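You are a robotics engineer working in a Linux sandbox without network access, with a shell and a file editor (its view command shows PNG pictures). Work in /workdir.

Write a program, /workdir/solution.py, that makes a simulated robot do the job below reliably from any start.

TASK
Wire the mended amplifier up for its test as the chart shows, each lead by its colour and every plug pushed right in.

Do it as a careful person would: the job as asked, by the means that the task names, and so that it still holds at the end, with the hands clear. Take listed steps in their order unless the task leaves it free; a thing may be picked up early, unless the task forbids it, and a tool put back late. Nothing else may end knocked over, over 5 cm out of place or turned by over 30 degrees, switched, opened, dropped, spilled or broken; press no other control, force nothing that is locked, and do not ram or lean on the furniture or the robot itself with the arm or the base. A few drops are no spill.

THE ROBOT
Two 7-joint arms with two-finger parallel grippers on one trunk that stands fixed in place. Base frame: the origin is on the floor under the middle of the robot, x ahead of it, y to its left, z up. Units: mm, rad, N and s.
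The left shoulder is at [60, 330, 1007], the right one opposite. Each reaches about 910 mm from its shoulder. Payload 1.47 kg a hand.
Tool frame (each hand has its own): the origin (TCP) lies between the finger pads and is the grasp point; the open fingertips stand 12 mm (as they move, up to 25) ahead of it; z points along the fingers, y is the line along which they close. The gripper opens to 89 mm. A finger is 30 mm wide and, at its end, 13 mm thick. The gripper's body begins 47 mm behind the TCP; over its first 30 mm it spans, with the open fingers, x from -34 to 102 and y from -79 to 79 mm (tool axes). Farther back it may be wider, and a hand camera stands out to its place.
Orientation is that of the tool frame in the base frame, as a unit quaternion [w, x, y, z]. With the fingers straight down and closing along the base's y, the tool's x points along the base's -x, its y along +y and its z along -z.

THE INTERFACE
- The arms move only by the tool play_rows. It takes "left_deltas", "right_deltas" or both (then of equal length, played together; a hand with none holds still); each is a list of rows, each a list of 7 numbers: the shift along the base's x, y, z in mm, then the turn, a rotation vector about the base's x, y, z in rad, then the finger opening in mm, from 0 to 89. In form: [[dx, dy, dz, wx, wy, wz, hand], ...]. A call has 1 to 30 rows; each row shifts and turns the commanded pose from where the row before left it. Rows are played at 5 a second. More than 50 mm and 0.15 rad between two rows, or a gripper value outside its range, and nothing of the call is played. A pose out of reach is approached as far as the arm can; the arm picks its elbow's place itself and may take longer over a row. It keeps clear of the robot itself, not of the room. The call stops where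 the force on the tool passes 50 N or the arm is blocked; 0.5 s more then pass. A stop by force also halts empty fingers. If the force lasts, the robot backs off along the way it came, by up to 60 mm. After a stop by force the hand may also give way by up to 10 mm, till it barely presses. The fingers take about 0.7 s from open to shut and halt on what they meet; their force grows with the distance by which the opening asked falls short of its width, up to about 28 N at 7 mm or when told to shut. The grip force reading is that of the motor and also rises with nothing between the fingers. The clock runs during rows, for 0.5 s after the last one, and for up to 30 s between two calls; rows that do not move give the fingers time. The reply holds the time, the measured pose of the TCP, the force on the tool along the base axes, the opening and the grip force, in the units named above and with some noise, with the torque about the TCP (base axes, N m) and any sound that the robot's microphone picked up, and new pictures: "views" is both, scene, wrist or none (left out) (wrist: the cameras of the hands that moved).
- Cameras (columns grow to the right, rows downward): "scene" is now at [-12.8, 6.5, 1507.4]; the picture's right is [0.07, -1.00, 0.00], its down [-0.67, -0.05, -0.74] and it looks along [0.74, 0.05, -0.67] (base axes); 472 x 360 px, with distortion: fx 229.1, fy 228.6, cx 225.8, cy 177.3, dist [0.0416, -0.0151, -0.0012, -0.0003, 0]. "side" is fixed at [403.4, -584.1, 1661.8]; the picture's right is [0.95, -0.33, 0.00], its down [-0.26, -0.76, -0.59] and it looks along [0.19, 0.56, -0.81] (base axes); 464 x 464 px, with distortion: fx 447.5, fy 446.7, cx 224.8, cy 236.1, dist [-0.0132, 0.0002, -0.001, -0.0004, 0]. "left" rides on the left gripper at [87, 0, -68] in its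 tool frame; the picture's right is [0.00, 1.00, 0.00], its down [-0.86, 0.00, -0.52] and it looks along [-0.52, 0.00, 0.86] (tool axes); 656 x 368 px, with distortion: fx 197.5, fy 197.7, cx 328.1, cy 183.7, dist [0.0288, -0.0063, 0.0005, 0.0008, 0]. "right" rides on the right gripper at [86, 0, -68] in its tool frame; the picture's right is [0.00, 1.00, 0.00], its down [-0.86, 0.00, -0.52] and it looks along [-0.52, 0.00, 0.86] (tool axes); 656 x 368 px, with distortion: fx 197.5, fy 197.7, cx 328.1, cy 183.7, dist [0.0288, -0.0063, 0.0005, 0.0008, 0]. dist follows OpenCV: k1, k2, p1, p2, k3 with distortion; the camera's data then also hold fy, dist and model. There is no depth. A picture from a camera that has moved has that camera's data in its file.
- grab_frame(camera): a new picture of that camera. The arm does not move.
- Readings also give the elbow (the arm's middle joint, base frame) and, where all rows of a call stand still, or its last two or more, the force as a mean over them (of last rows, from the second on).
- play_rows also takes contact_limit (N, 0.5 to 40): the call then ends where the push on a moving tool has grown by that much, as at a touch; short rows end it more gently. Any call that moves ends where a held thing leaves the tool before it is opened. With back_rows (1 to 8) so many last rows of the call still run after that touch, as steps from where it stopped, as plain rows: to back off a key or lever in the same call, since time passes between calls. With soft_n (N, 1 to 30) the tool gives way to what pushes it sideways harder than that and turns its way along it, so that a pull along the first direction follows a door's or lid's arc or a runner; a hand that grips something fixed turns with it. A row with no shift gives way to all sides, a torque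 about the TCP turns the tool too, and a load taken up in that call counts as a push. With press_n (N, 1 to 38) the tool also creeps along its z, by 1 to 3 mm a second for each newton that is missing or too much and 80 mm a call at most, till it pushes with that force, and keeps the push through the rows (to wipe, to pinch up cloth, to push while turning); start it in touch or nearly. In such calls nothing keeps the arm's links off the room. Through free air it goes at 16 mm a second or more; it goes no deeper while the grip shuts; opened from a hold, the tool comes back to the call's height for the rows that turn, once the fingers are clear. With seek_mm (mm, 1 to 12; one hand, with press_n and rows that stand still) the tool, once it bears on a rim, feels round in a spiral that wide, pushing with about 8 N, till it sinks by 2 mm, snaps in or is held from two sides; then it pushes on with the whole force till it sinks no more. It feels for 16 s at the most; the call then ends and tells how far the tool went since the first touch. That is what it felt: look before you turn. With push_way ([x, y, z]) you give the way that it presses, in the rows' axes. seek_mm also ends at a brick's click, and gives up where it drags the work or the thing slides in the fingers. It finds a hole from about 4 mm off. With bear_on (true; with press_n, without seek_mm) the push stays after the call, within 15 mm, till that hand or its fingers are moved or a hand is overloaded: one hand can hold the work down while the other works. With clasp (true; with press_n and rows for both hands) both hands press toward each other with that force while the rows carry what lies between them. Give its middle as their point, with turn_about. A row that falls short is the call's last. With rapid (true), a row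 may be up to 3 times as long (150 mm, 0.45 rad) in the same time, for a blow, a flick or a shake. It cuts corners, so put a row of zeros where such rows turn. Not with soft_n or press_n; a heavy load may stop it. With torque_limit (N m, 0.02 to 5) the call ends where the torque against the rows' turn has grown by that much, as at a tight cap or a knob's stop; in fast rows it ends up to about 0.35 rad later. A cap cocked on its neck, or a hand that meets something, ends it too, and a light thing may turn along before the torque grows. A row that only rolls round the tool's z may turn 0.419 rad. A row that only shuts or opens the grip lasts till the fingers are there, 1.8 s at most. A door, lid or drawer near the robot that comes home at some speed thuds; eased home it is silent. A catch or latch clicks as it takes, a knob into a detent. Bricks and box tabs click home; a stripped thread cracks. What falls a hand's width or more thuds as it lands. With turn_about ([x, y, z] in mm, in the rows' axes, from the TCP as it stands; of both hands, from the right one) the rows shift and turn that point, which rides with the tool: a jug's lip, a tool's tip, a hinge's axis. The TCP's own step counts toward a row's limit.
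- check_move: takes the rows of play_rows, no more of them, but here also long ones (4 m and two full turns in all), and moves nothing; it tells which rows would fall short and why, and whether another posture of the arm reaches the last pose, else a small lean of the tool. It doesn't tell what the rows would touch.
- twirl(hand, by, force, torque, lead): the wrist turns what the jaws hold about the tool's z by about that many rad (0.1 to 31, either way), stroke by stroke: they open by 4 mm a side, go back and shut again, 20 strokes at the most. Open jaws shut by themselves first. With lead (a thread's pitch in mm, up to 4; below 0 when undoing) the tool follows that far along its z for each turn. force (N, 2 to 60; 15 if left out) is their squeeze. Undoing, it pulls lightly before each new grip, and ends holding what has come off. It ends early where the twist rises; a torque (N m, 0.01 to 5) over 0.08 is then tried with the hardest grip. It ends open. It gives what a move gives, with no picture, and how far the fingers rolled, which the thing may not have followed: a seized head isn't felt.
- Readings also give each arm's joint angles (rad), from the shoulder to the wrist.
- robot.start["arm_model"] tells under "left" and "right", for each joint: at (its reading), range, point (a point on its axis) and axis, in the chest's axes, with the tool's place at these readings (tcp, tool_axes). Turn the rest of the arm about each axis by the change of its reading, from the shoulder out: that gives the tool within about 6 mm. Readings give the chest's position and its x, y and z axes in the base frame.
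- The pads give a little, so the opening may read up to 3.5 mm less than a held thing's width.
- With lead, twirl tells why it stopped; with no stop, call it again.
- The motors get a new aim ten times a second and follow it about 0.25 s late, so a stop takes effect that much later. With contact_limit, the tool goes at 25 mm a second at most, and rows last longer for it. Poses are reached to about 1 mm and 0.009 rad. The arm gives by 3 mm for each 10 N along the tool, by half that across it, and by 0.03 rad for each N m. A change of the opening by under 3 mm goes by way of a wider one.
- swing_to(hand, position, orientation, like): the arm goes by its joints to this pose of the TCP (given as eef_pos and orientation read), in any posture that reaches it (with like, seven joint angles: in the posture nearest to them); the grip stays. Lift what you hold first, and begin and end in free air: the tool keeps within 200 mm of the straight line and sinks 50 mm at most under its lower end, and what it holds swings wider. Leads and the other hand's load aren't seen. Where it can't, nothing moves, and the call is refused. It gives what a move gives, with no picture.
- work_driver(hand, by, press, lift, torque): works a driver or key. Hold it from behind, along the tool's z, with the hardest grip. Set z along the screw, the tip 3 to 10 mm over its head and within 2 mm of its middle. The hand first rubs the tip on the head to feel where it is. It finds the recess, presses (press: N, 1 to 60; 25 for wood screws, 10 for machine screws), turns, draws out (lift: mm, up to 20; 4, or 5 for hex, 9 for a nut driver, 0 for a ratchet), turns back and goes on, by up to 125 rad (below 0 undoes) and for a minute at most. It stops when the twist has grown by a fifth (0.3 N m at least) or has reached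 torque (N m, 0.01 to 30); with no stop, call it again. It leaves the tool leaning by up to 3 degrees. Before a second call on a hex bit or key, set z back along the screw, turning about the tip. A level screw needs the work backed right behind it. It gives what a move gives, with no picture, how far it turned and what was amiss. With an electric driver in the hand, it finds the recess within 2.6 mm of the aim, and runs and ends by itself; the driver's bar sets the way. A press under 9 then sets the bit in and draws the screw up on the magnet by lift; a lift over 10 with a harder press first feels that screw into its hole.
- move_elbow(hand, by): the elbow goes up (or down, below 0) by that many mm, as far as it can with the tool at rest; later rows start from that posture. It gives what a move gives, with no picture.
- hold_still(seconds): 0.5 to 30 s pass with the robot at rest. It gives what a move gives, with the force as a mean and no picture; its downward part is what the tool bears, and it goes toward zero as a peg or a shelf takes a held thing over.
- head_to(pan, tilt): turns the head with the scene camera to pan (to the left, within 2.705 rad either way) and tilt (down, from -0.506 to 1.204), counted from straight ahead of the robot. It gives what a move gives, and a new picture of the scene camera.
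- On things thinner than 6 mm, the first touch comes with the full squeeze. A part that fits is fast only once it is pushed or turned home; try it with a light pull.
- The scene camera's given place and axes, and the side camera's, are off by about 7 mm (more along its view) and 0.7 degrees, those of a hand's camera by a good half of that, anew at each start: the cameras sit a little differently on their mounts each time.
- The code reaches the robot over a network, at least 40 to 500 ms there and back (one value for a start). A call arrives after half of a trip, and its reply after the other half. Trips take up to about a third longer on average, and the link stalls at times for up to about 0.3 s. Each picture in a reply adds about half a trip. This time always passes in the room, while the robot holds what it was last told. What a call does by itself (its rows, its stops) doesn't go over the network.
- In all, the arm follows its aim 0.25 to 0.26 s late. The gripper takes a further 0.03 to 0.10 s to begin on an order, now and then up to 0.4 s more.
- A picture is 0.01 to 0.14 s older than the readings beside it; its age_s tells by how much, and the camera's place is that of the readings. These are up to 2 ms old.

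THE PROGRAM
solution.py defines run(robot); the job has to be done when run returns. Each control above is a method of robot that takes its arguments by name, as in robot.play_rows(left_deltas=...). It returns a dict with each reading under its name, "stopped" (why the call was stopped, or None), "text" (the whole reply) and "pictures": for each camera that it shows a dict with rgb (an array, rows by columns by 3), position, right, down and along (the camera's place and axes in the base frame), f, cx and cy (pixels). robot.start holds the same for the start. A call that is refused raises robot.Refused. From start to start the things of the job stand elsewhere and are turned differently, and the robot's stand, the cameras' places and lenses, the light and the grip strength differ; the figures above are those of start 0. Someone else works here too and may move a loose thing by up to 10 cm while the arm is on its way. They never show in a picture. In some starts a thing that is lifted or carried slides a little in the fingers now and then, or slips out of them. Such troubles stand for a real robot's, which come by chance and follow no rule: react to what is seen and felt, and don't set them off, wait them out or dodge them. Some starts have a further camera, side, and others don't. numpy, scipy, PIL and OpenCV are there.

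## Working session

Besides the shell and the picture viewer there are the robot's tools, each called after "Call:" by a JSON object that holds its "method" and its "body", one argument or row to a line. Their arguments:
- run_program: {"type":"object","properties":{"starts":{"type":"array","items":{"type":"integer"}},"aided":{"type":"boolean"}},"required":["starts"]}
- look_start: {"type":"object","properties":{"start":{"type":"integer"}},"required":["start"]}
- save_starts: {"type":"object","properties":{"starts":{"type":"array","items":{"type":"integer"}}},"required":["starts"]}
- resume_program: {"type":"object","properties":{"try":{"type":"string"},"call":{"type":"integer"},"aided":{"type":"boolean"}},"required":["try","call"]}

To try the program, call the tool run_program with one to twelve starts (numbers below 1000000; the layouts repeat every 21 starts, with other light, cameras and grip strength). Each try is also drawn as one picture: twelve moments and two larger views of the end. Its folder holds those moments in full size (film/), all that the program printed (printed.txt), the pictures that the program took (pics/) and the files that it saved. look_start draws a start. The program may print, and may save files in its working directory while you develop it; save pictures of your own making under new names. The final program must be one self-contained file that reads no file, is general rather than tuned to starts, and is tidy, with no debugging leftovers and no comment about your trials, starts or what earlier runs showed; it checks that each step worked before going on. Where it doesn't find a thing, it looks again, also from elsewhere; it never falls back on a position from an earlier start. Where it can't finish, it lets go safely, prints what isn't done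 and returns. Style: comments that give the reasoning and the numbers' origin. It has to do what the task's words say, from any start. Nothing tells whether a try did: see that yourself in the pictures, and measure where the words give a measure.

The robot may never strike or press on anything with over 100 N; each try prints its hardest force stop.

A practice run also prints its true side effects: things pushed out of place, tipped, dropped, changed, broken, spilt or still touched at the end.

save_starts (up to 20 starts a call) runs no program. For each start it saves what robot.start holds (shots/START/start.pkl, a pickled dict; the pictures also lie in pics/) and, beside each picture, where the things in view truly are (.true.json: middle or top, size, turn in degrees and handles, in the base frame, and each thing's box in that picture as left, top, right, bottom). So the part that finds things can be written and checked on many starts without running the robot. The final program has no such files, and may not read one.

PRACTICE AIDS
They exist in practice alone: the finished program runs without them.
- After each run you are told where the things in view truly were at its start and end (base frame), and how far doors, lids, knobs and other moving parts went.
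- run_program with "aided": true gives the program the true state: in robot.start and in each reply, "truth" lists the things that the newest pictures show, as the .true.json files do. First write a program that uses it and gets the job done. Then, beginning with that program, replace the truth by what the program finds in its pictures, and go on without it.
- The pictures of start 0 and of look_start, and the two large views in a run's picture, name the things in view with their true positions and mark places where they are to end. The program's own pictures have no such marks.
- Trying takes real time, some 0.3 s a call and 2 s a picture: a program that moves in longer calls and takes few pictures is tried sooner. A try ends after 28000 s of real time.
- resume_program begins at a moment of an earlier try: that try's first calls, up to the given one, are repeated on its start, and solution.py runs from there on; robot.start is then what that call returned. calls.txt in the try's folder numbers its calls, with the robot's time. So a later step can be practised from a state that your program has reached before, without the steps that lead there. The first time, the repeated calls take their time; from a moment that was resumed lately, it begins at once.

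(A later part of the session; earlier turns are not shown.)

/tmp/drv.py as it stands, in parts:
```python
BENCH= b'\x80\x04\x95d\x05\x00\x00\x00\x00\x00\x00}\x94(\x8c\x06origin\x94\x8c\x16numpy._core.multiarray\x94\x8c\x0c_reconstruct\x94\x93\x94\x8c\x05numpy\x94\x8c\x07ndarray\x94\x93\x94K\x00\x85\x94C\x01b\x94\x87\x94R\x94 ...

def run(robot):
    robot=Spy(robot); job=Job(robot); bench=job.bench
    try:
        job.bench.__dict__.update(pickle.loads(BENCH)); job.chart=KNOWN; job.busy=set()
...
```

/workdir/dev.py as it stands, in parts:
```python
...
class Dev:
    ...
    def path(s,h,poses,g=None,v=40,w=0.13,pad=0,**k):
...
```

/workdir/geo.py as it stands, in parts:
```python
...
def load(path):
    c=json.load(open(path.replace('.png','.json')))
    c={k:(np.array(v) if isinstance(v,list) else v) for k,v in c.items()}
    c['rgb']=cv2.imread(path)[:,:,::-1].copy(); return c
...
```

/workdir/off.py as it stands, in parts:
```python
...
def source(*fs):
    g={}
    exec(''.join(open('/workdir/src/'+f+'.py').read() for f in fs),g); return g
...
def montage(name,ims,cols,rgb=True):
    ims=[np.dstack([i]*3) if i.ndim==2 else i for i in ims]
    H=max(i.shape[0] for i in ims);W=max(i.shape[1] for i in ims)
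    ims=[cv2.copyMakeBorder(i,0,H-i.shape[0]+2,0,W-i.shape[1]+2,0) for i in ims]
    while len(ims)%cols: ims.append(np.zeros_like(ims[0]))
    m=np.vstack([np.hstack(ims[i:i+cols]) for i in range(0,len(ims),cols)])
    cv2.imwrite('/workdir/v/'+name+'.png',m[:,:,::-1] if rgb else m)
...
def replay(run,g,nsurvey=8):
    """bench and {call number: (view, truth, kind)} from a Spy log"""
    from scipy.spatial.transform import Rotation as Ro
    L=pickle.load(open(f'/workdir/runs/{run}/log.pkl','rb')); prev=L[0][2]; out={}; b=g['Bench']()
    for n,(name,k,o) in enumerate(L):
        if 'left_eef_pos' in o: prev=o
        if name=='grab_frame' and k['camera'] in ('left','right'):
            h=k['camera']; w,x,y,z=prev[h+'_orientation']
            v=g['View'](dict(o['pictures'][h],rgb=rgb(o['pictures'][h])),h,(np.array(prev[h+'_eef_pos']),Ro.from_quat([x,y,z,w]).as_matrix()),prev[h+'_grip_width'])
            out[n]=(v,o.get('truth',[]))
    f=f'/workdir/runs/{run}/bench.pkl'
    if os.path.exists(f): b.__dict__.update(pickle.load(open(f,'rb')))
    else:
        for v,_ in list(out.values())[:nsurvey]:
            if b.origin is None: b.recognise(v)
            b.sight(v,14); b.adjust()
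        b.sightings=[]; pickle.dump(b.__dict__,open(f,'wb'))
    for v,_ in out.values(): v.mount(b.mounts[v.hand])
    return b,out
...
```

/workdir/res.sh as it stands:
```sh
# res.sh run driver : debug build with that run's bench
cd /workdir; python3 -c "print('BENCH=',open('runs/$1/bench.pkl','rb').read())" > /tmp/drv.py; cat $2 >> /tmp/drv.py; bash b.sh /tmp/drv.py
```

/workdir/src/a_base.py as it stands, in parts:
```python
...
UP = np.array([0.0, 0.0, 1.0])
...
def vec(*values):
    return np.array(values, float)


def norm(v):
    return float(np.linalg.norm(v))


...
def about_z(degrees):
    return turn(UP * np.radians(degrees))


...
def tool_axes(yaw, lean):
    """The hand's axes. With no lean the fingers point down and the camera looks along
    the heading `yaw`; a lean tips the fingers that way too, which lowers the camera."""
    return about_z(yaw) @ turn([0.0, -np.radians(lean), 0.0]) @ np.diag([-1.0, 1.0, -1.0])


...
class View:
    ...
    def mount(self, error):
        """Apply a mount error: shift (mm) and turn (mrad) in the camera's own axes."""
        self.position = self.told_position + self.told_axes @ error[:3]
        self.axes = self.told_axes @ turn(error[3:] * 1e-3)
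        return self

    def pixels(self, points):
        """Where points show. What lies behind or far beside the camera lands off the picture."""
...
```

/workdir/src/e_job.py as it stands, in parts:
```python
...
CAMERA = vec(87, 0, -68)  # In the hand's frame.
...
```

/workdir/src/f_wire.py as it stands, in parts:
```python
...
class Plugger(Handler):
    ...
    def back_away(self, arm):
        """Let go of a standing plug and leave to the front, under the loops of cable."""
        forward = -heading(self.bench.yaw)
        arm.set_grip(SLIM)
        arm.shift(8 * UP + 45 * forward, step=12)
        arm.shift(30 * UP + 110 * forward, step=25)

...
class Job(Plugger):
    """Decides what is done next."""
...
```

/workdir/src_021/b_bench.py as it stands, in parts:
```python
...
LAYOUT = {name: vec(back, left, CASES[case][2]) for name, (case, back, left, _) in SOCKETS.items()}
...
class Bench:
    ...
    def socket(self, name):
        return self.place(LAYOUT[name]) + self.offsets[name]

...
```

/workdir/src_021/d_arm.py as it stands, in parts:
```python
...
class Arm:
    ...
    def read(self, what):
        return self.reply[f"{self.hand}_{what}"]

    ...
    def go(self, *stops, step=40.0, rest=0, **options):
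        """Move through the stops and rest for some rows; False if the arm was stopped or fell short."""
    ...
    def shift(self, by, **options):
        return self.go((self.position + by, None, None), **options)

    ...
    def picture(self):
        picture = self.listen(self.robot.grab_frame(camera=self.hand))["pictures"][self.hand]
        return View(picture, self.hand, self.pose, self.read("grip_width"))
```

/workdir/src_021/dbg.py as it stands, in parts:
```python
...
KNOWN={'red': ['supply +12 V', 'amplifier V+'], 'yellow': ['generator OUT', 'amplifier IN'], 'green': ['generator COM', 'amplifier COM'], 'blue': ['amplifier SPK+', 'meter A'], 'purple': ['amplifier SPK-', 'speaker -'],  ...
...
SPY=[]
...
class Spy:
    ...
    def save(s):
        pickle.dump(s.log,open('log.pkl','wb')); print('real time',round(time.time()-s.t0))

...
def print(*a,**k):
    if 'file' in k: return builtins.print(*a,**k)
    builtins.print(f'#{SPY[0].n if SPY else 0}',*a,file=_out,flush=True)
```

```bash
cd /workdir && cat src/t_res.py src/t_res2.py; head -c 600 runs/029_start63/calls.txt; sed -n 44,48p runs/029_start63/calls.txt | cut -c1-200; sed -n 36,62p runs/029_start63/calls.log | cut -c1-220; cat off.py | head -30
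```

```text
def run(robot):
    robot=Spy(robot); job=Job(robot)
    try:
        job.bench.__dict__.update(pickle.loads(BENCH)); job.chart=KNOWN; job.busy=set()
        for h in HANDS: job.arms[h].grip=job.arms[h].read('grip_width')
        job.filled={'amplifier V+':'red'}; job.landings=[vec(-143,-365,0)]*2
        for c in COLOURS: job.last_seen[c]=job.bench.place((-90,0,0))
        job.look_at(job.bench.place((-90,100,0)))
        job.rearrange('red',np.inf); job.withdraw('red')
        plugs=job.find('red')
        cost,grip=job.choose(plugs,job.arms.values(),job.free_sockets('red')); print('cost',cost,grip and grip.style)
        if cost<500: job.advance('red'); job.withdraw('red')
        job.look_at(job.bench.place((-50,50,0)))
    except Exception:
        import traceback; print('CRASH', traceback.format_exc())
    robot.save()

def run(robot):
    robot=Spy(robot); job=Job(robot); bench=job.bench
    try:
        job.bench.__dict__.update(pickle.loads(BENCH)); job.chart=KNOWN; job.busy=set()
        for h in HANDS: job.arms[h].grip=job.arms[h].read('grip_width')
        job.filled={'amplifier V+':'red'}
        for c in COLOURS: job.last_seen[c]=job.bench.place((-90,0,0))
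        arm=job.take_plugged('amplifier V+'); job.pull_out(arm,'amplifier V+'); helper=job.arms['right']
        S=lambda l,h=0: bench.place((STRIP-10,l,h))
        job.carry(arm,(bench.place((-40,45,200)),None,None),(S(-20,260),bench.yaw+180,-40),(S(0,200),bench.yaw+90,-30),(S(100,50),None,-30),roughly=True)
        job.busy=set()
        def pts(a,pose=None):
            place,axes=pose or a.pose
            return place+np.concatenate([np.stack(np.meshgrid(*np.linspace(low, high, 7).T), -1).reshape(-1, 3) for low, high in gripper_boxes(NARROW)])@axes.T
        for left,h,lean in ((180,45,-30),(250,40,-15),(320,35,0)):
            job.carry(arm,(S(left-60,h),None,lean),(S(left,h),None,lean),step=12,rest=2,roughly=True)
            plugs=job.look_at(S(left-220),'right').plugs('red',0.75)
            print(lean,arm.position,plugs)
            plugs=[p for p in plugs if p.axis[1]<-0.3]
            if not plugs: continue
            for style in ((-32,14),(-24,20),(-12,20),(0,20)):
                for fl in (False,True):
                    g=Grip(helper,plugs[0],style,fl); P=g.place(bench.top)
                    gap=np.linalg.norm(pts(arm)[:,None]-pts(helper,(P,tool_axes(g.yaw,g.lean))),axis=-1).min()
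                    c=job.grip_cost(g); txt=''
                    if c<np.inf and style[0] in (-32,-12):
                        rows,_=helper.rows_to([(P+140*UP,g.yaw,g.lean),(P,None,None)],49)
                        rows=[[float(v) for v in r[:6]]+[22.0] for r in rows]
                        if len(rows)<=30: txt=robot.check_move(right_deltas=rows)['text'][:230]
                    print('   ',style,fl,'gap',round(gap),'cost',round(c,0),txt)
    except Exception:
        import traceback; print('CRASH', traceback.format_exc())
    robot.save()
1 3.9 s swing_to
2 6.0 s play_rows
3 6.1 s grab_frame
4 13.8 s play_rows
5 13.9 s grab_frame
6 17.6 s play_rows
7 17.7 s grab_frame
8 21.2 s play_rows
9 21.5 s grab_frame
10 24.8 s play_rows
11 28.1 s swing_to
12 34.4 s play_rows
13 34.5 s grab_frame
14 42.2 s play_rows
15 42.4 s grab_frame
16 46.1 s play_rows
17 46.3 s grab_frame
18 50.4 s play_rows
19 50.6 s grab_frame
20 81.9 s play_rows
21 85.3 s swing_to
22 88.8 s play_rows
23 89.0 s grab_frame
24 94.0 s play_rows
25 94.2 s grab_frame
26 96.0 s play_rows
27 96.2 s grab_frame
28 99.5 s play_rows
29 102.7 s play_rows
30 104.0 s play_rows
3144 140.2 s play_rows
45 141.8 s play_rows
46 143.1 s play_rows
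47 144.3 s play_rows
48 145.6 s play_rows
#36 play_ t=125.3 l n=7 p=[597.1 54.1 865.3] F=[-0.5 0.1 -0.2] w=11.5 q=[ 0.4 0.5 0.3 2.3 -2.4 1.2 2.7]
#37 play_ t=126.4 l n=2 p=[597.9 54.5 827.2] F=[0.7 0. 0.1] w=11.5 q=[ 0.4 0.6 0.3 2.2 -2.4 1.3 2.8]
#38 play_ t=128.9 l n=9 p=[681.9 53.2 827.6] F=[-0.4 0.5 -0.5] w=11.5 q=[ 0.4 0.7 0.2 2. -2.5 1.1 2.7]
#39 play_ cont=3 t=131.2 l n=14 p=[681.9 53.3 822.4] F=[1.1 0.2 1.3] w=11.5 q=[ 0.4 0.7 0.2 1.9 -2.5 1.1 2.7] >> ["stopped in row 8 (left hand): contact's line, as far along as th"]
#40 play_ cont=8 t=133.2 l n=7 p=[706.4 54.5 823.4] F=[-0.3 -0.3 -0.1] w=11.5 q=[ 0.3 0.8 0.2 1.9 -2.5 1.1 2.7]
#41 play_ t=134.8 l n=5 p=[692.3 54.3 826.7] F=[-0.5 -0.3 -0.8] w=11.5 q=[ 0.3 0.7 0.2 1.9 -2.5 1.1 2.7]
#42 play_ t=135.9 l n=2 p=[693.4 53.5 826.5] F=[ 0.1 -0.1 0.5] w=11.5 q=[ 0.3 0.7 0.2 1.9 -2.5 1.1 2.7]
#43 play_ cont=5 t=138.3 l n=10 p=[695.1 54.4 818.1] F=[ 1.5 0.4 -0.3] w=11.5 q=[ 0.3 0.8 0.2 1.9 -2.5 1.1 2.7] >> ["stopped in row 9 (left hand): contact's line, as far along as th"]
#44 play_ t=140.2 l n=6 p=[694.9 54.4 814.7] F=[-3.8 3.7 10.8] w=11.5 q=[ 0.4 0.8 0.2 1.9 -2.5 1.1 2.7]
#45 play_ t=141.8 l n=5 p=[694.6 54.2 812.4] F=[-6.8 3.9 19. ] w=11.5 q=[ 0.4 0.8 0.2 1.9 -2.5 1.1 2.7]
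#46 play_ t=143.1 l n=3 p=[694.2 54.3 812.5] F=[-0.3 1.4 2.6] w=11.5 q=[ 0.4 0.8 0.2 1.9 -2.5 1.1 2.7]
#47 play_ t=144.3 l n=2 p=[692.9 53.1 811.5] F=[-0.8 0.7 -0.5] w=17.8 q=[ 0.4 0.8 0.2 1.9 -2.5 1.1 2.7]
#48 play_ t=145.6 l n=3 p=[695.4 52.3 814.2] F=[-1.9 -0.3 0.4] w=17.8 q=[ 0.3 0.8 0.3 1.9 -2.5 1. 2.7]
#49 play_ t=146.8 l n=2 p=[697.2 54.3 814.7] F=[ 0.7 3. -0.1] w=11.8 q=[ 0.3 0.8 0.2 1.9 -2.5 1. 2.7]
#50 play_ t=148.9 l n=7 p=[697.5 53.6 834.4] F=[-0.1 -0.9 -0.2] w=11.8 q=[ 0.3 0.7 0.3 1.9 -2.5 1. 2.7]
#51 play_ t=150.1 l n=3 p=[685.9 51.9 832.8] F=[-0.3 0.5 0.5] w=11.8 q=[ 0.3 0.7 0.3 1.9 -2.5 1. 2.7]
#52 play_ cont=3 t=152.8 l n=16 p=[685.3 52.3 824.6] F=[-0.4 -0.4 1.1] w=11.8 q=[ 0.3 0.7 0.3 1.9 -2.5 1. 2.7] >> ["stopped in row 10 (left hand): contact's line, as far along as t"]
#53 play_ cont=8 t=158.6 l n=25 p=[684.4 54.8 826. ] F=[ 0.2 0.9 -1. ] w=11.8 q=[ 0.3 0.7 0.3 1.9 -2.5 1. 2.7]
#54 play_ cont=8 t=160.9 l n=8 p=[719.6 54.4 825.4] F=[-0.3 -0.1 0.2] w=11.8 q=[ 0.3 0.8 0.3 1.8 -2.5 0.9 2.6]
#55 play_ t=162.7 l n=6 p=[697.6 53.7 826.9] F=[-0.5 0.3 0.2] w=11.8 q=[ 0.3 0.7 0.3 1.9 -2.5 1. 2.7]
#56 play_ t=163.8 l n=2 p=[697.7 53.8 826.7] F=[0.4 0. 0. ] w=11.8 q=[ 0.3 0.7 0.3 1.9 -2.5 1. 2.7]
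#57 play_ cont=5 t=166.7 l n=9 p=[697.2 55. 816.1] F=[0.5 0.2 0.1] w=11.8 q=[ 0.3 0.8 0.3 1.9 -2.5 1. 2.7] >> ["stopped in row 9 (left hand): contact's line, as far along as th"]
#58 play_ t=168.5 l n=6 p=[697.9 54.4 811.9] F=[-5.8 2.5 12.7] w=11.8 q=[ 0.3 0.8 0.3 1.9 -2.5 1. 2.7]
#59 play_ t=169.9 l n=4 p=[698. 54.3 811.6] F=[-4.9 1.6 18.9] w=11.8 q=[ 0.3 0.8 0.3 1.9 -2.5 1. 2.7]
#60 play_ t=171.3 l n=3 p=[697.8 54.5 811.9] F=[ 2.5 -0.2 -0.2] w=11.8 q=[ 0.3 0.8 0.3 1.9 -2.5 1. 2.7]
#61 play_ t=172.6 l n=2 p=[697.3 54.5 811.9] F=[0.6 0.5 0.3] w=17.5 q=[ 0.3 0.8 0.3 1.9 -2.5 1. 2.7]
#62 play_ t=173.9 l n=3 p=[697.5 54.2 810.6] F=[ 0.1 0.5 -0.6] w=17.5 q=[ 0.3 0.8 0.3 1.9 -2.5 1. 2.7]
import pickle,sys,os,glob,json
import numpy as np,cv2
np.set_printoptions(precision=2,suppress=True,linewidth=200)
def source(*fs):
    g={}
    exec(''.join(open('/workdir/src/'+f+'.py').read() for f in fs),g); return g
def views(run,g):
    out=[]
    for d in pickle.load(open(f'/workdir/runs/{run}/views.pkl','rb')):
        v=g['View'].__new__(g['View']); v.__dict__.update(d); out.append(v)
    return out
def survey(run,g):
    vs=views(run,g); b=g['Bench'](); b.recognise(vs[0].mount(np.zeros(6)))
    for v in vs: b.sight(v,14); b.adjust()
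    for v in vs: v.mount(b.mounts[v.hand])
    return b,vs
def montage(name,ims,cols,rgb=True):
    ims=[np.dstack([i]*3) if i.ndim==2 else i for i in ims]
    H=max(i.shape[0] for i in ims);W=max(i.shape[1] for i in ims)
    ims=[cv2.copyMakeBorder(i,0,H-i.shape[0]+2,0,W-i.shape[1]+2,0) for i in ims]
    while len(ims)%cols: ims.append(np.zeros_like(ims[0]))
    m=np.vstack([np.hstack(ims[i:i+cols]) for i in range(0,len(ims),cols)])
    cv2.imwrite('/workdir/v/'+name+'.png',m[:,:,::-1] if rgb else m)
def six(g):
    S=pickle.load(open('/workdir/survey6.pkl','rb')); out={}
    for s,(bd,vd) in S.items():
        b=g['Bench'](); b.__dict__.update(bd); vs=[]
        for d in vd:
            v=g['View'].__new__(g['View']); v.__dict__.update(d); vs.append(v)
        tr=pickle.load(open(f'/workdir/runs/006_start{s}/log.pkl','rb'))[0][2]['truth']
```

```bash
cd /workdir && cat > src/t_see.py <<'EOF'

def run(robot):
    robot=Spy(robot); job=Job(robot); bench=job.bench
    try:
        job.bench.__dict__.update(pickle.loads(BENCH)); job.chart=KNOWN; job.busy=set()
        arm=min(job.arms.values(),key=lambda a:a.position[2]); helper=[a for a in job.arms.values() if a is not arm][0]
        arm.grip=0.0
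        name=min(LAYOUT,key=lambda n:norm(bench.socket(n)-arm.position)); print(name); S=bench.socket(name)
        arm.picture()
        job.back_away(arm); arm.shift(20*UP,rest=2)
        arm.grip=89.0
        for loc,yaw,lean in (((-70,0,75),180,-75),((-30,-60,100),180+50,-50),((-30,60,100),180-50,-50),((40,0,110),180,-10)):
            cam=S+about_z(bench.yaw)@vec(*loc)*1.0
            ax=tool_axes(bench.yaw+yaw,lean); d=ax@vec(-0.52,0,0.86)
            d2=ax@vec(-0.1,0,0.99); cam=S+15*UP-d2*165
            P=cam-ax@CAMERA
            if P[2]<bench.top+120: P=P+UP*(bench.top+120-P[2])
            arm.go((vec(*arm.position[:2],max(P[2],arm.position[2])),None,None),(P,bench.yaw+yaw,lean),rest=2)
            v=arm.picture(); u,w=v.mount(bench.mounts[arm.hand]).pixels(S+10*UP)
            crop=cv2.getRectSubPix(v.rgb,(150,130),(float(u),float(w)))
            cv2.imwrite(f'see{SPY[0].n}.png',cv2.resize(crop,None,fx=3.2,fy=3.2,interpolation=cv2.INTER_CUBIC)[:,:,::-1])
    except Exception:
        import traceback; print('CRASH', traceback.format_exc())
    robot.save()
EOF
bash res.sh 029_start63 src/t_see.py; cat b.sh
```

```text
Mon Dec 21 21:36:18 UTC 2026
# b.sh [driver | final]
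cd /workdir; S="src/a_base.py src/b_bench.py src/c_leads.py src/c_chart.py src/d_arm.py src/e_job.py src/f_wire.py"
if [ "$1" = final ]; then cat $S | grep -v '# DEBUG$' > solution.py; else cat $S src/dbg.py $1 > solution.py; fi
python3 -m py_compile solution.py; python3 -m pyflakes solution.py 2>/dev/null; date
```

Call:
{"method": "resume_program", "body": {
  "try": "029_start63",
  "call": 46
}}

```text
start 63: the program ran to its end; ended at 160 s after 13 calls; force stops 0; side effects: none; picture: runs/030_start63/film.png
truly, at the start (base frame, mm): red test lead middle [598.0, -33.0, 745.0]; red plug middle [608.0, 77.0, 748.0], turned -172.0 degrees; red plug middle [557.0, 70.0, 748.0], turned -172.0 degrees; black test lead middle [790.0, -398.0, 745.0]; black plug middle [681.0, -382.0, 748.0], turned -85.0 degrees; black plug middle [685.0, -434.0, 748.0], turned -85.0 degrees; yellow test lead middle [552.0, -221.0, 745.0]; yellow plug middle [599.0, -121.0, 748.0], turned 168.0 degrees; yellow plug middle [548.0, -110.0, 748.0], turned 168.0 degrees; green test lead middle [759.0, 319.0, 745.0]; green plug middle [659.0, 366.0, 748.0], turned -102.0 degrees; green plug middle [648.0, 315.0, 748.0], turned -102.0 degrees; blue test lead middle [602.0, 289.0, 745.0]; blue plug middle [539.0, 201.0, 748.0], turned -26.0 degrees; blue plug middle [586.0, 178.0, 748.0], turned -26.0 degrees; white test lead middle [646.0, 458.0, 745.0]
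truly, at the end (base frame, mm): red test lead middle [670.0, 75.0, 800.0]; red plug middle [582.0, -37.0, 749.0], turned -33.0 degrees; red plug middle [715.0, 55.0, 794.0], turned -89.0 degrees; black test lead middle [790.0, -398.0, 745.0]; black plug middle [681.0, -382.0, 748.0], turned -85.0 degrees; black plug middle [685.0, -434.0, 748.0], turned -85.0 degrees; yellow test lead middle [552.0, -221.0, 745.0]; yellow plug middle [599.0, -121.0, 748.0], turned 168.0 degrees; yellow plug middle [548.0, -110.0, 748.0], turned 168.0 degrees; green test lead middle [759.0, 319.0, 745.0]; green plug middle [659.0, 366.0, 748.0], turned -102.0 degrees; green plug middle [648.0, 315.0, 748.0], turned -102.0 degrees; blue test lead middle [602.0, 289.0, 745.0]; blue plug middle [539.0, 201.0, 748.0], turned -26.0 degrees; blue plug middle [586.0, 178.0, 748.0], turned -26.0 degrees; white test lead middle [646.0, 458.0, 745.0]
```

```bash
cd /workdir && cat > see.py <<'EOF'
from off import *
ims=[]
for r in sys.argv[1:]:
    for f in sorted(glob.glob(f'runs/{r}/see*.png'),key=lambda f:int(f.split('see')[-1][:-4])): 
        im=cv2.imread(f)[:,:,::-1].copy(); cv2.putText(im,r+' '+f.split('/')[-1],(5,18),0,0.5,(255,255,0),1); ims.append(im)
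montage('a',ims,4 if len(ims)>4 else 2)
EOF
cat runs/030_start63/notes.txt; python3 see.py 030_start63
```

```text
#0 amplifier V+
#13 real time 20
```

View /workdir/v/a.png

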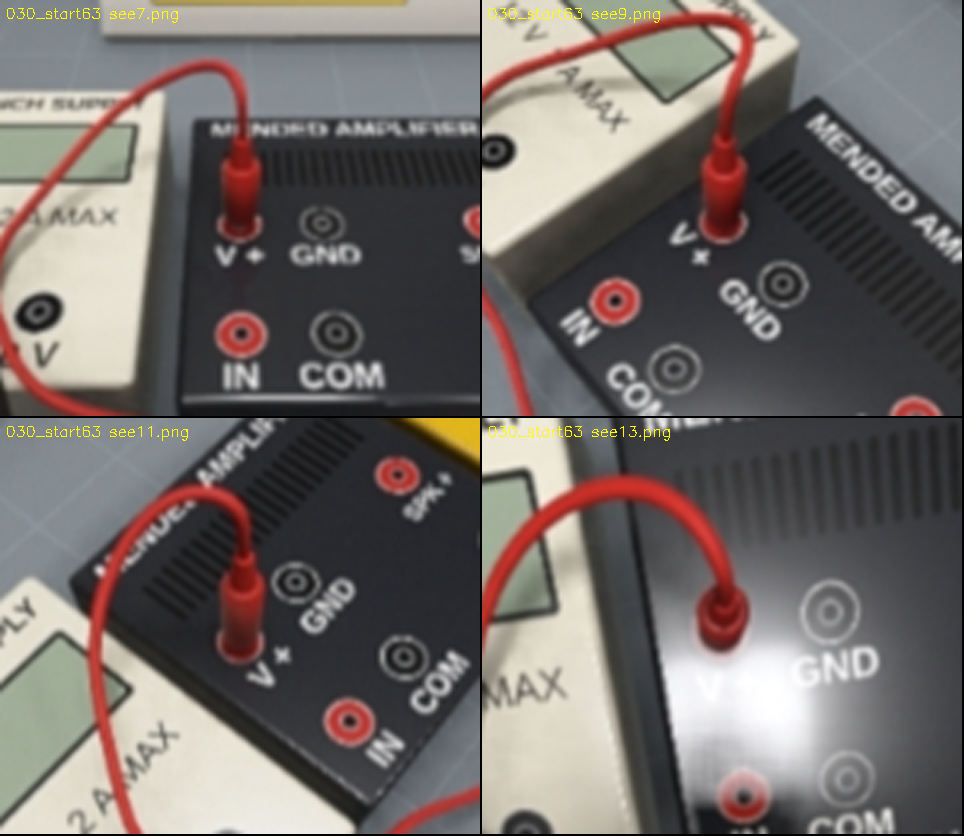

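```bash
cd /workdir && cat > pushes.py <<'EOF'
from off import *
import re
g=source('a_base','b_bench')
from scipy.spatial.transform import Rotation
rows=[]
for d in sorted(glob.glob('runs/02[129]_*')):
    if not os.path.exists(d+'/log.pkl'): continue
    L=pickle.load(open(d+'/log.pkl','rb')); b=g['Bench'](); b.__dict__.update(pickle.load(open(d+'/bench.pkl','rb')))
    for line in open(d+'/notes.txt'):
        m=re.match(r'#(\d+)\s+push: snap (\w+) proud (\S+) F \S+ w \S+ (.*)',line)
        if not m: continue
        n=int(m[1]); tr=re.findall(r'\] (-?[\d.]+)(\*?)',m[4])
        for i,(p,s) in enumerate(tr):
            name,k,o=L[n-len(tr)+i]
            h='left' if 'left_deltas' in k else 'right'
            P=np.array(o[h+'_eef_pos']); F=np.array(o[h+'_force']); T=np.array(o[h+'_wrist_torque'])
            sk=min(g['LAYOUT'],key=lambda s:np.linalg.norm((b.socket(s)-P)[:2])); S=b.socket(sk)
            M=T*1000+np.cross(P-S,F)
            rows.append(dict(run=d[5:],n=n,i=i,last=i==len(tr)-1,ok=m[2]=='True' and float(m[3])<0.65,p=float(p),snap=bool(s),F=F,T=T,M=M,h=h,sk=sk,P=P-S))
pickle.dump(rows,open('pushes.pkl','wb'))
EOF
python3 pushes.py; python3 - <<'EOF'
import pickle,numpy as np
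import matplotlib
EOF
python3 - <<'EOF'
import pickle,numpy as np
np.set_printoptions(precision=1,suppress=True,linewidth=200)
R=pickle.load(open('/workdir/pushes.pkl','rb'))
for r in R:
    if r['last'] and not r['ok'] and r['run'] not in('022_start50',) and r['run'][:3]=='029': print(r['run'][4:],r['n'],r['h'][0],r['sk'][-9:],'p',r['p'],'*'*r['snap'],'F',r['F'],'M',np.round(r['M']),'P',r['P'])
EOF
```

```text
start46 218 l lifier IN p 2.0  F [-4.5  0.4 19.6] M [28. 17. 13.] P [-22.1   0.4  23.6]
start46 232 l lifier IN p 2.7  F [-5.4  0.6 20.4] M [-48.  66.  21.] P [-17.9   0.4  25.7]
start46 245 l lifier IN p 5.1  F [-6.1  1.1 18.2] M [-26.  10.  43.] P [-17.2   0.4  30. ]
start46 259 l lifier IN p 4.8  F [-5.6  1.  18.1] M [18. 24. 15.] P [-17.5   0.4  28.9]
start46 297 l lifier IN p 2.3  F [-5.4  0.8 17.7] M [-28.  46.  14.] P [-21.3   0.2  26.1]
start46 312 l lifier IN p 4.3  F [-5.4  1.7 18.8] M [-23.  10.   8.] P [-17.9  -0.2  28.9]
start46 327 l lifier IN p 4.5  F [-8.   1.8 17.8] M [ 9. 62. 25.] P [-19.9   0.1  28.9]
start46 341 l lifier IN p 4.4  F [-7.3  1.8 19.5] M [-5. 73. -0.] P [-17.9   0.3  28.2]
start46 400 l lifier IN p 2.6  F [-2.1  1.1 19.7] M [ 8. 13. -3.] P [-22.1   0.8  24.7]
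start46 414 l lifier IN p 2.1  F [-2.2  0.2 19. ] M [ 2. 60. 17.] P [-18.2   0.4  25.4]
start46 429 l lifier IN p 4.3  F [-2.8  1.1 20.9] M [-9. 51. -9.] P [-17.2   0.1  27.9]
start46 444 l lifier IN p 2.6  F [-5.   0.6 18.6] M [ -6. 104.  18.] P [-20.   -0.   25.6]
start46 482 l lifier IN p 2.0  F [-2.4  0.9 19.3] M [17. 31. 11.] P [-22.6   0.4  22.8]
start46 497 l lifier IN p 2.2  F [-3.   1.  18.8] M [-20.  29.  -7.] P [-18.6   0.4  26.8]
start46 511 l lifier IN p 2.2  F [-5.1  0.1 19.5] M [-19.  91.  -1.] P [-17.5   0.2  27.4]
start46 526 l lifier IN p 2.3  F [-3.6  0.6 17.9] M [-25.  64.   1.] P [-18.9   0.6  26. ]
start46 564 l lifier IN p 2.1  F [-5.7  0.7 19.5] M [-12.  17.  27.] P [-20.9   0.3  24.5]
start46 579 l lifier IN p 1.8  F [-5.   1.8 21.5] M [-3. 76. 19.] P [-17.9   0.2  25.7]
start46 593 l lifier IN p 1.9  F [-9.4  1.8 19.6] M [ 5. 62. -4.] P [-18.6  -0.   24.7]
start46 608 l lifier IN p 2.0  F [-8.7  3.1 19.5] M [22. 94. 14.] P [-18.6   0.2  26.2]
start46 646 l lifier IN p 2.3  F [-3.2  0.8 19.3] M [ 1. 68. 33.] P [-21.7   0.1  25. ]
start46 660 l lifier IN p 1.5  F [-6.  -0.7 19.5] M [-27.  13.   7.] P [-18.5   0.7  27.8]
start46 675 l lifier IN p 2.2  F [-6.4 -1.6 19.4] M [-30. 118.   4.] P [-19.2   0.5  25.7]
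start46 690 l lifier IN p 1.9  F [-4.   0.5 19.8] M [14. 76. 13.] P [-17.8   0.4  26.6]
start46 733 r lifier IN p 2.2  F [-7.8 -4.3 19.7] M [-81.  -9.  30.] P [-22.5   0.4  25.9]
start46 748 r lifier IN p 2.3  F [-6.  -3.8 19.2] M [-102.   72.   20.] P [-18.3   0.1  28.1]
start46 764 r lifier IN p 1.7  F [-5.  -3.6 20.7] M [-45.  98. -17.] P [-17.3   0.1  26. ]
start46 779 r lifier IN p 2.4  F [-5.4 -5.2 18.2] M [-62. 128.  12.] P [-17.6   0.1  26.3]
start46 907 l lifier IN p 1.6  F [-3.2  1.2 18.1] M [  1. -38. -17.] P [-15.6   0.6  24.9]
start46 1006 l rator COM p 2.1  F [-3.9 -1.  18.1] M [38. 12. 43.] P [-22.1   0.1  24.9]
start46 1021 l rator COM p 2.1  F [-3.5  0.4 19.8] M [ 8. 38.  2.] P [-18.7  -0.1  26.1]
start46 1035 l rator COM p 2.2  F [-4.   0.2 19. ] M [69. 89. -3.] P [-17.7   0.2  26.6]
start46 1049 l rator COM p 1.8  F [-3.2  0.6 19.7] M [64. 80. 10.] P [-17.7   0.   27.4]
start52 193 l upply 0 V p 2.8  F [-6.2  2.3 18.1] M [ 73. -92.  -9.] P [-19.    0.8  26.8]
start54 135 r meter A p 1.4 * F [-5.7 -4.  19.8] M [ -6. 130.  -1.] P [-15.2  -0.4  22.9]
start54 211 l upply 0 V p 3.2  F [-3.6  0.4 17.6] M [15. 28.  1.] P [-20.6  -0.3  23.7]
start54 225 l upply 0 V p 2.1  F [-2.9  0.6 18.7] M [ -4. -31. -12.] P [-18.   -0.4  27.1]
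start54 447 l meter COM p 2.5  F [-5.7  4.2 17.9] M [ 14.  57. -10.] P [-22.4  -1.1  25.3]
start56 192 l upply 0 V p 5.1  F [-8.1  1.8 18.1] M [-26. 103.   9.] P [-22.6  -0.   25.4]
start56 240 l lifier IN p 3.9  F [-4.1  0.1 18. ] M [  38. -124.  -10.] P [-19.    0.6  26. ]
start57 167 r ifier GND p 6.3  F [-6.6 -4.7 18. ] M [  -8. -123.  -19.] P [-18.1   0.9  28.7]
start57 227 l upply 0 V p 2.2  F [-1.7  3.1 19. ] M [46. 76.  2.] P [-22.5   1.2  24.5]
start57 242 l upply 0 V p 2.8  F [-5.2  1.1 18.7] M [ 79. 110.   3.] P [-20.2   1.   26.5]
start57 256 l upply 0 V p 2.2  F [-4.6  2.2 19. ] M [26.  4. -8.] P [-18.8   0.8  26.8]
start57 271 l upply 0 V p 2.1  F [-6.1  0.9 18.9] M [ 15.  40. -11.] P [-18.9   1.1  27.4]
start57 309 l upply 0 V p 1.9  F [-3.9  2.4 19.9] M [65. 52. -6.] P [-20.4   0.9  21.6]
start57 324 l upply 0 V p 1.8  F [-5.4  1.3 19.4] M [36. 18. -9.] P [-16.7   0.6  27.1]
start57 338 l upply 0 V p 2.4  F [-8.5  3.3 18.4] M [0. 7. 1.] P [-17.2   0.9  25.9]
start57 353 l upply 0 V p 2.2  F [-3.9  3.  18. ] M [ 29. -38.  15.] P [-16.3   1.   26.1]
start57 391 l upply 0 V p 4.6  F [-7.3  3.5 18.3] M [  8. -69. -14.] P [-14.4   0.9  27.8]
start57 405 l upply 0 V p 2.1  F [-6.1  2.6 18. ] M [-20.  44.  11.] P [-17.5   1.1  26.4]
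start57 420 l upply 0 V p 2.1  F [-4.3  0.7 19.9] M [49. 33.  2.] P [-17.3   0.9  26. ]
start58 222 r lifier IN p 6.1  F [-7.4 -4.2 18.5] M [   6. -158.   23.] P [-16.2   0.7  29.3]
start59 48 l lifier V+ p 1.8  F [-4.1  1.2 17.8] M [ 12. -11.  39.] P [-21.2   1.1  23.9]
start59 64 l lifier V+ p 2.0  F [-5.1  2.8 17.9] M [-17. 124.  25.] P [-18.7   1.3  25.4]
start59 79 l lifier V+ p 1.8  F [-8.5  5.  20.2] M [-17. 371. -46.] P [-18.4   0.6  25.9]
start59 95 l lifier V+ p 1.9  F [-6.1  3.5 18.2] M [ 37. 105.  16.] P [-19.6   0.7  24.7]
start60 75 l ply +12 V p 4.5  F [-3.8  3.1 17.9] M [  13. -137.  -23.] P [-11.4   0.7  31.9]
start60 342 r speaker - p 4.2  F [-5.9 -0.1 17.6] M [-19. -48.   7.] P [-14.9   1.   28.8]
start60 450 l meter COM p 1.7 * F [-4.3  3.  19. ] M [71. 41. -3.] P [-22.9   1.3  24.5]
start60 466 l meter COM p 2.2  F [-4.4  4.  17.8] M [89. 35. 24.] P [-17.4   0.8  26.2]
start60 482 l meter COM p 2.2  F [-5.5  3.7 18.7] M [ 83. 128. -29.] P [-19.2   0.5  25.9]
start60 499 l meter COM p 1.7  F [-4.8  3.  18.4] M [116. 101. -11.] P [-18.2   0.8  26. ]
start60 539 r meter COM p 1.8 * F [-4.5 -1.2 19.7] M [25. -3.  2.] P [-15.8   0.6  27.9]
start60 554 r meter COM p 4.6  F [-4.2  0.  19.3] M [ -1. 181. -18.] P [-20.5   0.5  30. ]
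start60 570 r meter COM p 2.1  F [-4.  -0.5 20. ] M [ 44. 145.   2.] P [-20.2   0.6  24.9]
start60 586 r meter COM p 1.7 * F [-1.4 -0.8 20. ] M [78. 27. 16.] P [-18.6   0.9  26. ]
start60 663 r meter COM p 3.1  F [-6.8 -2.9 19.7] M [  60. -107.   -6.] P [-15.4   1.3  22.3]
start60 678 r meter COM p 1.8 * F [-8.7 -3.3 20.4] M [81. 60. 62.] P [-18.8   1.1  27. ]
start60 694 r meter COM p 1.8 * F [-6.8 -1.4 20.9] M [63. -4.  9.] P [-17.    0.7  28. ]
start60 708 r meter COM p 1.7 * F [-6.  -2.3 18. ] M [49. 48. 34.] P [-16.2   1.1  25.8]
start60 764 r meter COM p 2.1  F [-3.7 -0.4 18. ] M [ 31. 121. -18.] P [-23.6   0.7  22.9]
start60 779 r meter COM p 1.8  F [-6.2 -0.6 20. ] M [25. 91. 18.] P [-19.9   1.   25.5]
start60 794 r meter COM p 2.4  F [-5.6 -0.4 18.2] M [-27. 131. -19.] P [-18.9   0.7  25.7]
start61 73 l ply +12 V p 4.7  F [-4.2  1.4 18.3] M [ 23. 153.  45.] P [-22.6  -0.9  28.9]
start61 119 l fier SPK- p 4.8  F [-4.7  1.8 18.3] M [   4. -696.  102.] P [19.9 -0.8 28.2]
start61 193 r ifier GND p 0.8 * F [-2.9 -2.8 18.1] M [54. 89. 16.] P [-20.9  -0.7  20.3]
start61 208 r ifier GND p 1.8  F [-5.7 -3.2 18.4] M [-48.  69.  -5.] P [-18.   -0.5  28.3]
start63 46 l lifier V+ p 5.2  F [-6.8  3.9 19. ] M [514. 528. 322.] P [-20.7   0.3  28.8]
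start63 60 l lifier V+ p 2.0  F [-4.9  1.6 18.9] M [ 734. 1500.  525.] P [-17.3   0.4  28. ]
start63 123 l ply +12 V p 5.1  F [-4.6  0.7 19.7] M [ 18. -63.  24.] P [-15.3   0.9  29.4]
start63 282 l upply 0 V p 0.6 * F [-1.2  1.7 20.8] M [-118.   48.   67.] P [-20.4   1.4  22.2]
start92 96 l ply +12 V p 5.6  F [-7.2  2.7 19. ] M [ 14. 102.  -2.] P [-25.8  -0.3  26.1]
start92 479 r speaker + p 3.0  F [-5.7 -1.3 19.3] M [-90.  32.   7.] P [-21.5  -0.3  26.9]
start92 494 r speaker + p 2.6  F [-7.9 -0.2 19.5] M [-22. 127.   1.] P [-19.2  -0.4  26.3]
start92 508 r speaker + p 2.1  F [-7.  -2.1 23.1] M [-33. 106.   5.] P [-19.7  -0.9  27.1]
start92 522 r speaker + p 4.3  F [-8.8 -2.3 18.3] M [ -7. 162.  31.] P [-23.1   0.8  20.5]Traceback (most recent call last):
  File "<stdin>", line 2, in <module>
ModuleNotFoundError: No module named 'matplotlib'
```

```bash
cd /workdir && cat > res2.py <<'EOF'
# res2.py driver run:call ... : debug build whose BENCH is picked by the resumed moment's time
import sys,pickle,subprocess
T={}
for a in sys.argv[2:]:
    r,n=a.split(':'); L=pickle.load(open(f'runs/{r}/log.pkl','rb')); o=L[int(n)][2]
    T[(o['time_s'],*o['left_eef_pos'],*o['right_eef_pos'])]=open(f'runs/{r}/bench.pkl','rb').read()
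open('/tmp/drv.py','w').write(f'BENCHES={T!r}\n'+'''
def bench_for(robot):
    s=robot.start; k=vec(s['time_s'],*s['left_eef_pos'],*s['right_eef_pos'])
    return pickle.loads(BENCHES[min(BENCHES,key=lambda q:norm(k-q))])
'''+open(sys.argv[1]).read().replace('pickle.loads(BENCH)','bench_for(robot)'))
subprocess.run('bash b.sh /tmp/drv.py',shell=True)
EOF
python3 res2.py src/t_see.py 029_start46:218 029_start57:227 029_start60:466 029_start92:479 029_start59:48; for s in 46:218 57:227 60:466 92:479 59:48; do grep -E "^#${s#*:} " runs/029_start${s%:*}/notes.txt | cut -c1-200; done
```

```text
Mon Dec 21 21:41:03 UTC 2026
#218    push: snap False proud 2.3 F 4.4 w 11.6 [-3.3  0.8 14.5] 2.9 [-4.5  0.4 19.6] 2.0
#227    push: snap False proud 2.4 F 0.8 w 11.7 [-2.6  3.9  9.7] 4.7 [-4.5  4.1 15.9] 2.5 [-1.7  3.1 19. ] 2.2
#466    push: snap False proud 2.2 F 2.2 w 11.4 [-6.9  5.4 12.3] 2.7 [-7.1  7.3 16.5] 2.3 [-4.4  4.  17.8] 2.2
#479    push: snap False proud 2.9 F 1.1 w 11.5 [-6.9 -0.1 14.2] 3.5 [-5.7 -1.3 19.3] 3.0
#48    push: snap False proud 1.8 F 2.7 w 11.7 [-6.8  3.3 13.2] 2.4 [-6.7  2.9 17.3] 1.7 [-4.1  1.2 17.8] 1.8
```

Call:
{"method": "resume_program", "body": {
  "try": "029_start59",
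  "call": 48
}}

```text
start 59: the program ran to its end; ended at 173 s after 13 calls; force stops 0; side effects: none; picture: runs/031_start59/film.png
truly, at the start (base frame, mm): red test lead middle [575.0, -118.0, 745.0]; red plug middle [593.0, -20.0, 748.0], turned -178.0 degrees; red plug middle [541.0, -22.0, 748.0], turned -178.0 degrees; black test lead middle [707.0, -446.0, 745.0]; black plug middle [609.0, -394.0, 748.0], turned -105.0 degrees; black plug middle [596.0, -444.0, 748.0], turned -105.0 degrees; yellow test lead middle [509.0, -258.0, 743.0]; yellow plug middle [585.0, -178.0, 748.0], turned 150.0 degrees; yellow plug middle [539.0, -152.0, 748.0], turned 151.0 degrees; green test lead middle [768.0, 334.0, 745.0]; green plug middle [661.0, 359.0, 748.0], turned -90.0 degrees; green plug middle [661.0, 307.0, 748.0], turned -90.0 degrees; blue test lead middle [612.0, 245.0, 745.0]; blue plug middle [567.0, 145.0, 748.0], turned -13.0 degrees; blue plug middle [618.0, 133.0, 748.0], turned -13.0 degrees; white test lead middle [790.0, 507.0, 745.0]
truly, at the end (base frame, mm): red test lead middle [694.0, -3.0, 797.0]; red plug middle [563.0, -79.0, 749.0], turned 138.0 degrees; red plug middle [715.0, 55.0, 790.0], turned -91.0 degrees; black test lead middle [707.0, -446.0, 745.0]; black plug middle [609.0, -394.0, 748.0], turned -105.0 degrees; black plug middle [596.0, -444.0, 748.0], turned -105.0 degrees; yellow test lead middle [510.0, -259.0, 743.0]; yellow plug middle [584.0, -177.0, 748.0], turned 151.0 degrees; yellow plug middle [553.0, -163.0, 748.0], turned 137.0 degrees; green test lead middle [768.0, 334.0, 745.0]; green plug middle [661.0, 359.0, 748.0], turned -90.0 degrees; blue test lead middle [612.0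, 245.0, 745.0]; blue plug middle [567.0, 145.0, 748.0], turned -13.0 degrees; blue plug middle [618.0, 133.0, 748.0], turned -13.0 degrees; white test lead middle [790.0, 507.0, 745.0]; white plug middle [681.0, 525.0, 748.0], turned -86.0 degrees
```

Call:
{"method": "resume_program", "body": {
  "try": "029_start46",
  "call": 218
}}

```text
start 46: the program ran to its end; ended at 539 s after 13 calls; force stops 0; side effects: none; picture: runs/032_start46/film.png
truly, at the start (base frame, mm): red test lead middle [530.0, 76.0, 745.0]; red plug middle [583.0, 173.0, 748.0], turned 165.0 degrees; red plug middle [533.0, 187.0, 748.0], turned 165.0 degrees; black test lead middle [747.0, -345.0, 745.0]; black plug middle [658.0, -280.0, 748.0], turned -113.0 degrees; black plug middle [638.0, -328.0, 748.0], turned -113.0 degrees; yellow test lead middle [550.0, 3.0, 745.0]; yellow plug middle [581.0, 109.0, 748.0], turned 177.0 degrees; yellow plug middle [529.0, 112.0, 748.0], turned 177.0 degrees; green test lead middle [805.0, 443.0, 745.0]; green plug middle [695.0, 456.0, 748.0], turned -83.0 degrees; green plug middle [701.0, 405.0, 748.0], turned -83.0 degrees; blue test lead middle [559.0, 396.0, 745.0]; blue plug middle [529.0, 290.0, 748.0], turned -3.0 degrees; blue plug middle [581.0, 288.0, 748.0], turned -3.0 degrees; white test lead middle [777.0, 640.0, 745.0]
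truly, at the end (base frame, mm): red test lead middle [696.0, 160.0, 817.0]; red plug middle [715.0, 155.0, 790.0], turned -90.0 degrees; red plug middle [670.0, 245.0, 804.0], turned -93.0 degrees; black test lead middle [691.0, 133.0, 822.0]; black plug middle [715.0, 125.0, 794.0], turned -90.0 degrees; black plug middle [670.0, 215.0, 804.0], turned -86.0 degrees; yellow test lead middle [665.0, 145.0, 797.0]; yellow plug middle [670.0, 155.0, 793.0], turned -90.0 degrees; yellow plug middle [590.0, 260.0, 749.0], turned -151.0 degrees; green test lead middle [805.0, 443.0, 745.0]; green plug middle [695.0, 456.0, 748.0], turned -83.0 degrees; green plug middle [701.0, 405.0, 748.0], turned -83.0 degrees; blue test lead middle [698.0, 63.0, 809.0]; blue plug middle [670.0, 15.0, 787.0], turned 81.0 degrees; blue plug middle [715.0, 65.0, 790.0], turned -90.0 degrees; white test lead middle [777.0, 640.0, 745.0]
```

Call:
{"method": "resume_program", "body": {
  "try": "029_start57",
  "call": 227
}}

```text
start 57: the program ran to its end; ended at 584 s after 13 calls; force stops 0; side effects: none; picture: runs/033_start57/film.png
truly, at the start (base frame, mm): red test lead middle [536.0, 32.0, 745.0]; red plug middle [592.0, 127.0, 748.0], turned 163.0 degrees; red plug middle [542.0, 142.0, 748.0], turned 163.0 degrees; black test lead middle [669.0, -385.0, 745.0]; black plug middle [564.0, -352.0, 748.0], turned -94.0 degrees; black plug middle [560.0, -404.0, 748.0], turned -94.0 degrees; yellow test lead middle [606.0, -204.0, 745.0]; yellow plug middle [606.0, -94.0, 748.0], turned -166.0 degrees; yellow plug middle [556.0, -106.0, 748.0], turned -166.0 degrees; green test lead middle [768.0, 379.0, 745.0]; green plug middle [666.0, 423.0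, 748.0], turned -99.0 degrees; green plug middle [657.0, 372.0, 748.0], turned -100.0 degrees; blue test lead middle [567.0, 336.0, 745.0]; blue plug middle [530.0, 230.0, 748.0], turned 1.0 degrees; blue plug middle [582.0, 231.0, 748.0], turned 1.0 degrees; white test lead middle [661.0, 409.0, 745.0]
truly, at the end (base frame, mm): red test lead middle [701.0, 156.0, 837.0]; red plug middle [670.0, 195.0, 804.0], turned -138.0 degrees; red plug middle [715.0, 105.0, 793.0], turned -90.0 degrees; black test lead middle [713.0, 125.0, 834.0]; black plug middle [715.0, 75.0, 790.0], turned -91.0 degrees; black plug middle [670.0, 165.0, 804.0], turned -90.0 degrees; yellow test lead middle [606.0, -204.0, 745.0]; yellow plug middle [606.0, -94.0, 748.0], turned -166.0 degrees; yellow plug middle [556.0, -106.0, 748.0], turned -166.0 degrees; green test lead middle [768.0, 379.0, 745.0]; green plug middle [666.0, 423.0, 748.0], turned -99.0 degrees; green plug middle [657.0, 372.0, 748.0], turned -100.0 degrees; blue test lead middle [692.0, -1.0, 812.0]; blue plug middle [670.0, -35.0, 786.0], turned 90.0 degrees; blue plug middle [715.0, 15.0, 790.0], turned -91.0 degrees; white test lead middle [661.0, 409.0, 745.0]
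```

```bash
cd /workdir && python3 - <<'EOF'
import pickle,numpy as np
for a,b,n in (('030_start63','029_start63',46),('031_start59','029_start59',48),('032_start46','029_start46',218),('033_start57','029_start57',227)):
    A=pickle.load(open(f'runs/{a}/log.pkl','rb'))[0][2]; B=pickle.load(open(f'runs/{b}/log.pkl','rb'))[n][2]
    for o in (A,B): print(a,o['time_s'],o['left_eef_pos'],o['left_force'],o['left_wrist_torque'],o['left_grip_width'])
EOF
python3 see.py 031_start59 032_start46 033_start57
```

```text
030_start63 142.1 [694.2, 53.9, 812.6] [0.5, 1.9, 3.0] [0.2, -0.07, 0.39] 11.6
030_start63 143.1 [694.2, 54.3, 812.5] [-0.3, 1.4, 2.6] [0.23, -0.03, 0.38] 11.5
031_start59 152.2 [694.2, 54.5, 807.0] [1.2, -0.6, -1.5] [-0.02, -0.09, -0.01] 11.5
031_start59 154.2 [695.0, 54.7, 808.5] [-0.3, -0.2, 2.7] [0.01, -0.16, 0.03] 11.7
032_start46 521.3 [648.7, 154.8, 808.2] [0.5, 0.6, 4.2] [0.0, -0.16, 0.0] 11.4
032_start46 523.6 [649.1, 154.9, 808.2] [1.0, -1.1, 4.4] [-0.1, -0.12, 0.0] 11.6
033_start57 561.3 [648.7, 165.0, 824.7] [1.8, 1.8, 3.3] [0.1, -0.21, 0.01] 11.6
033_start57 575.5 [648.6, 164.8, 823.2] [3.1, 3.6, 0.8] [0.15, -0.11, 0.07] 11.7
```

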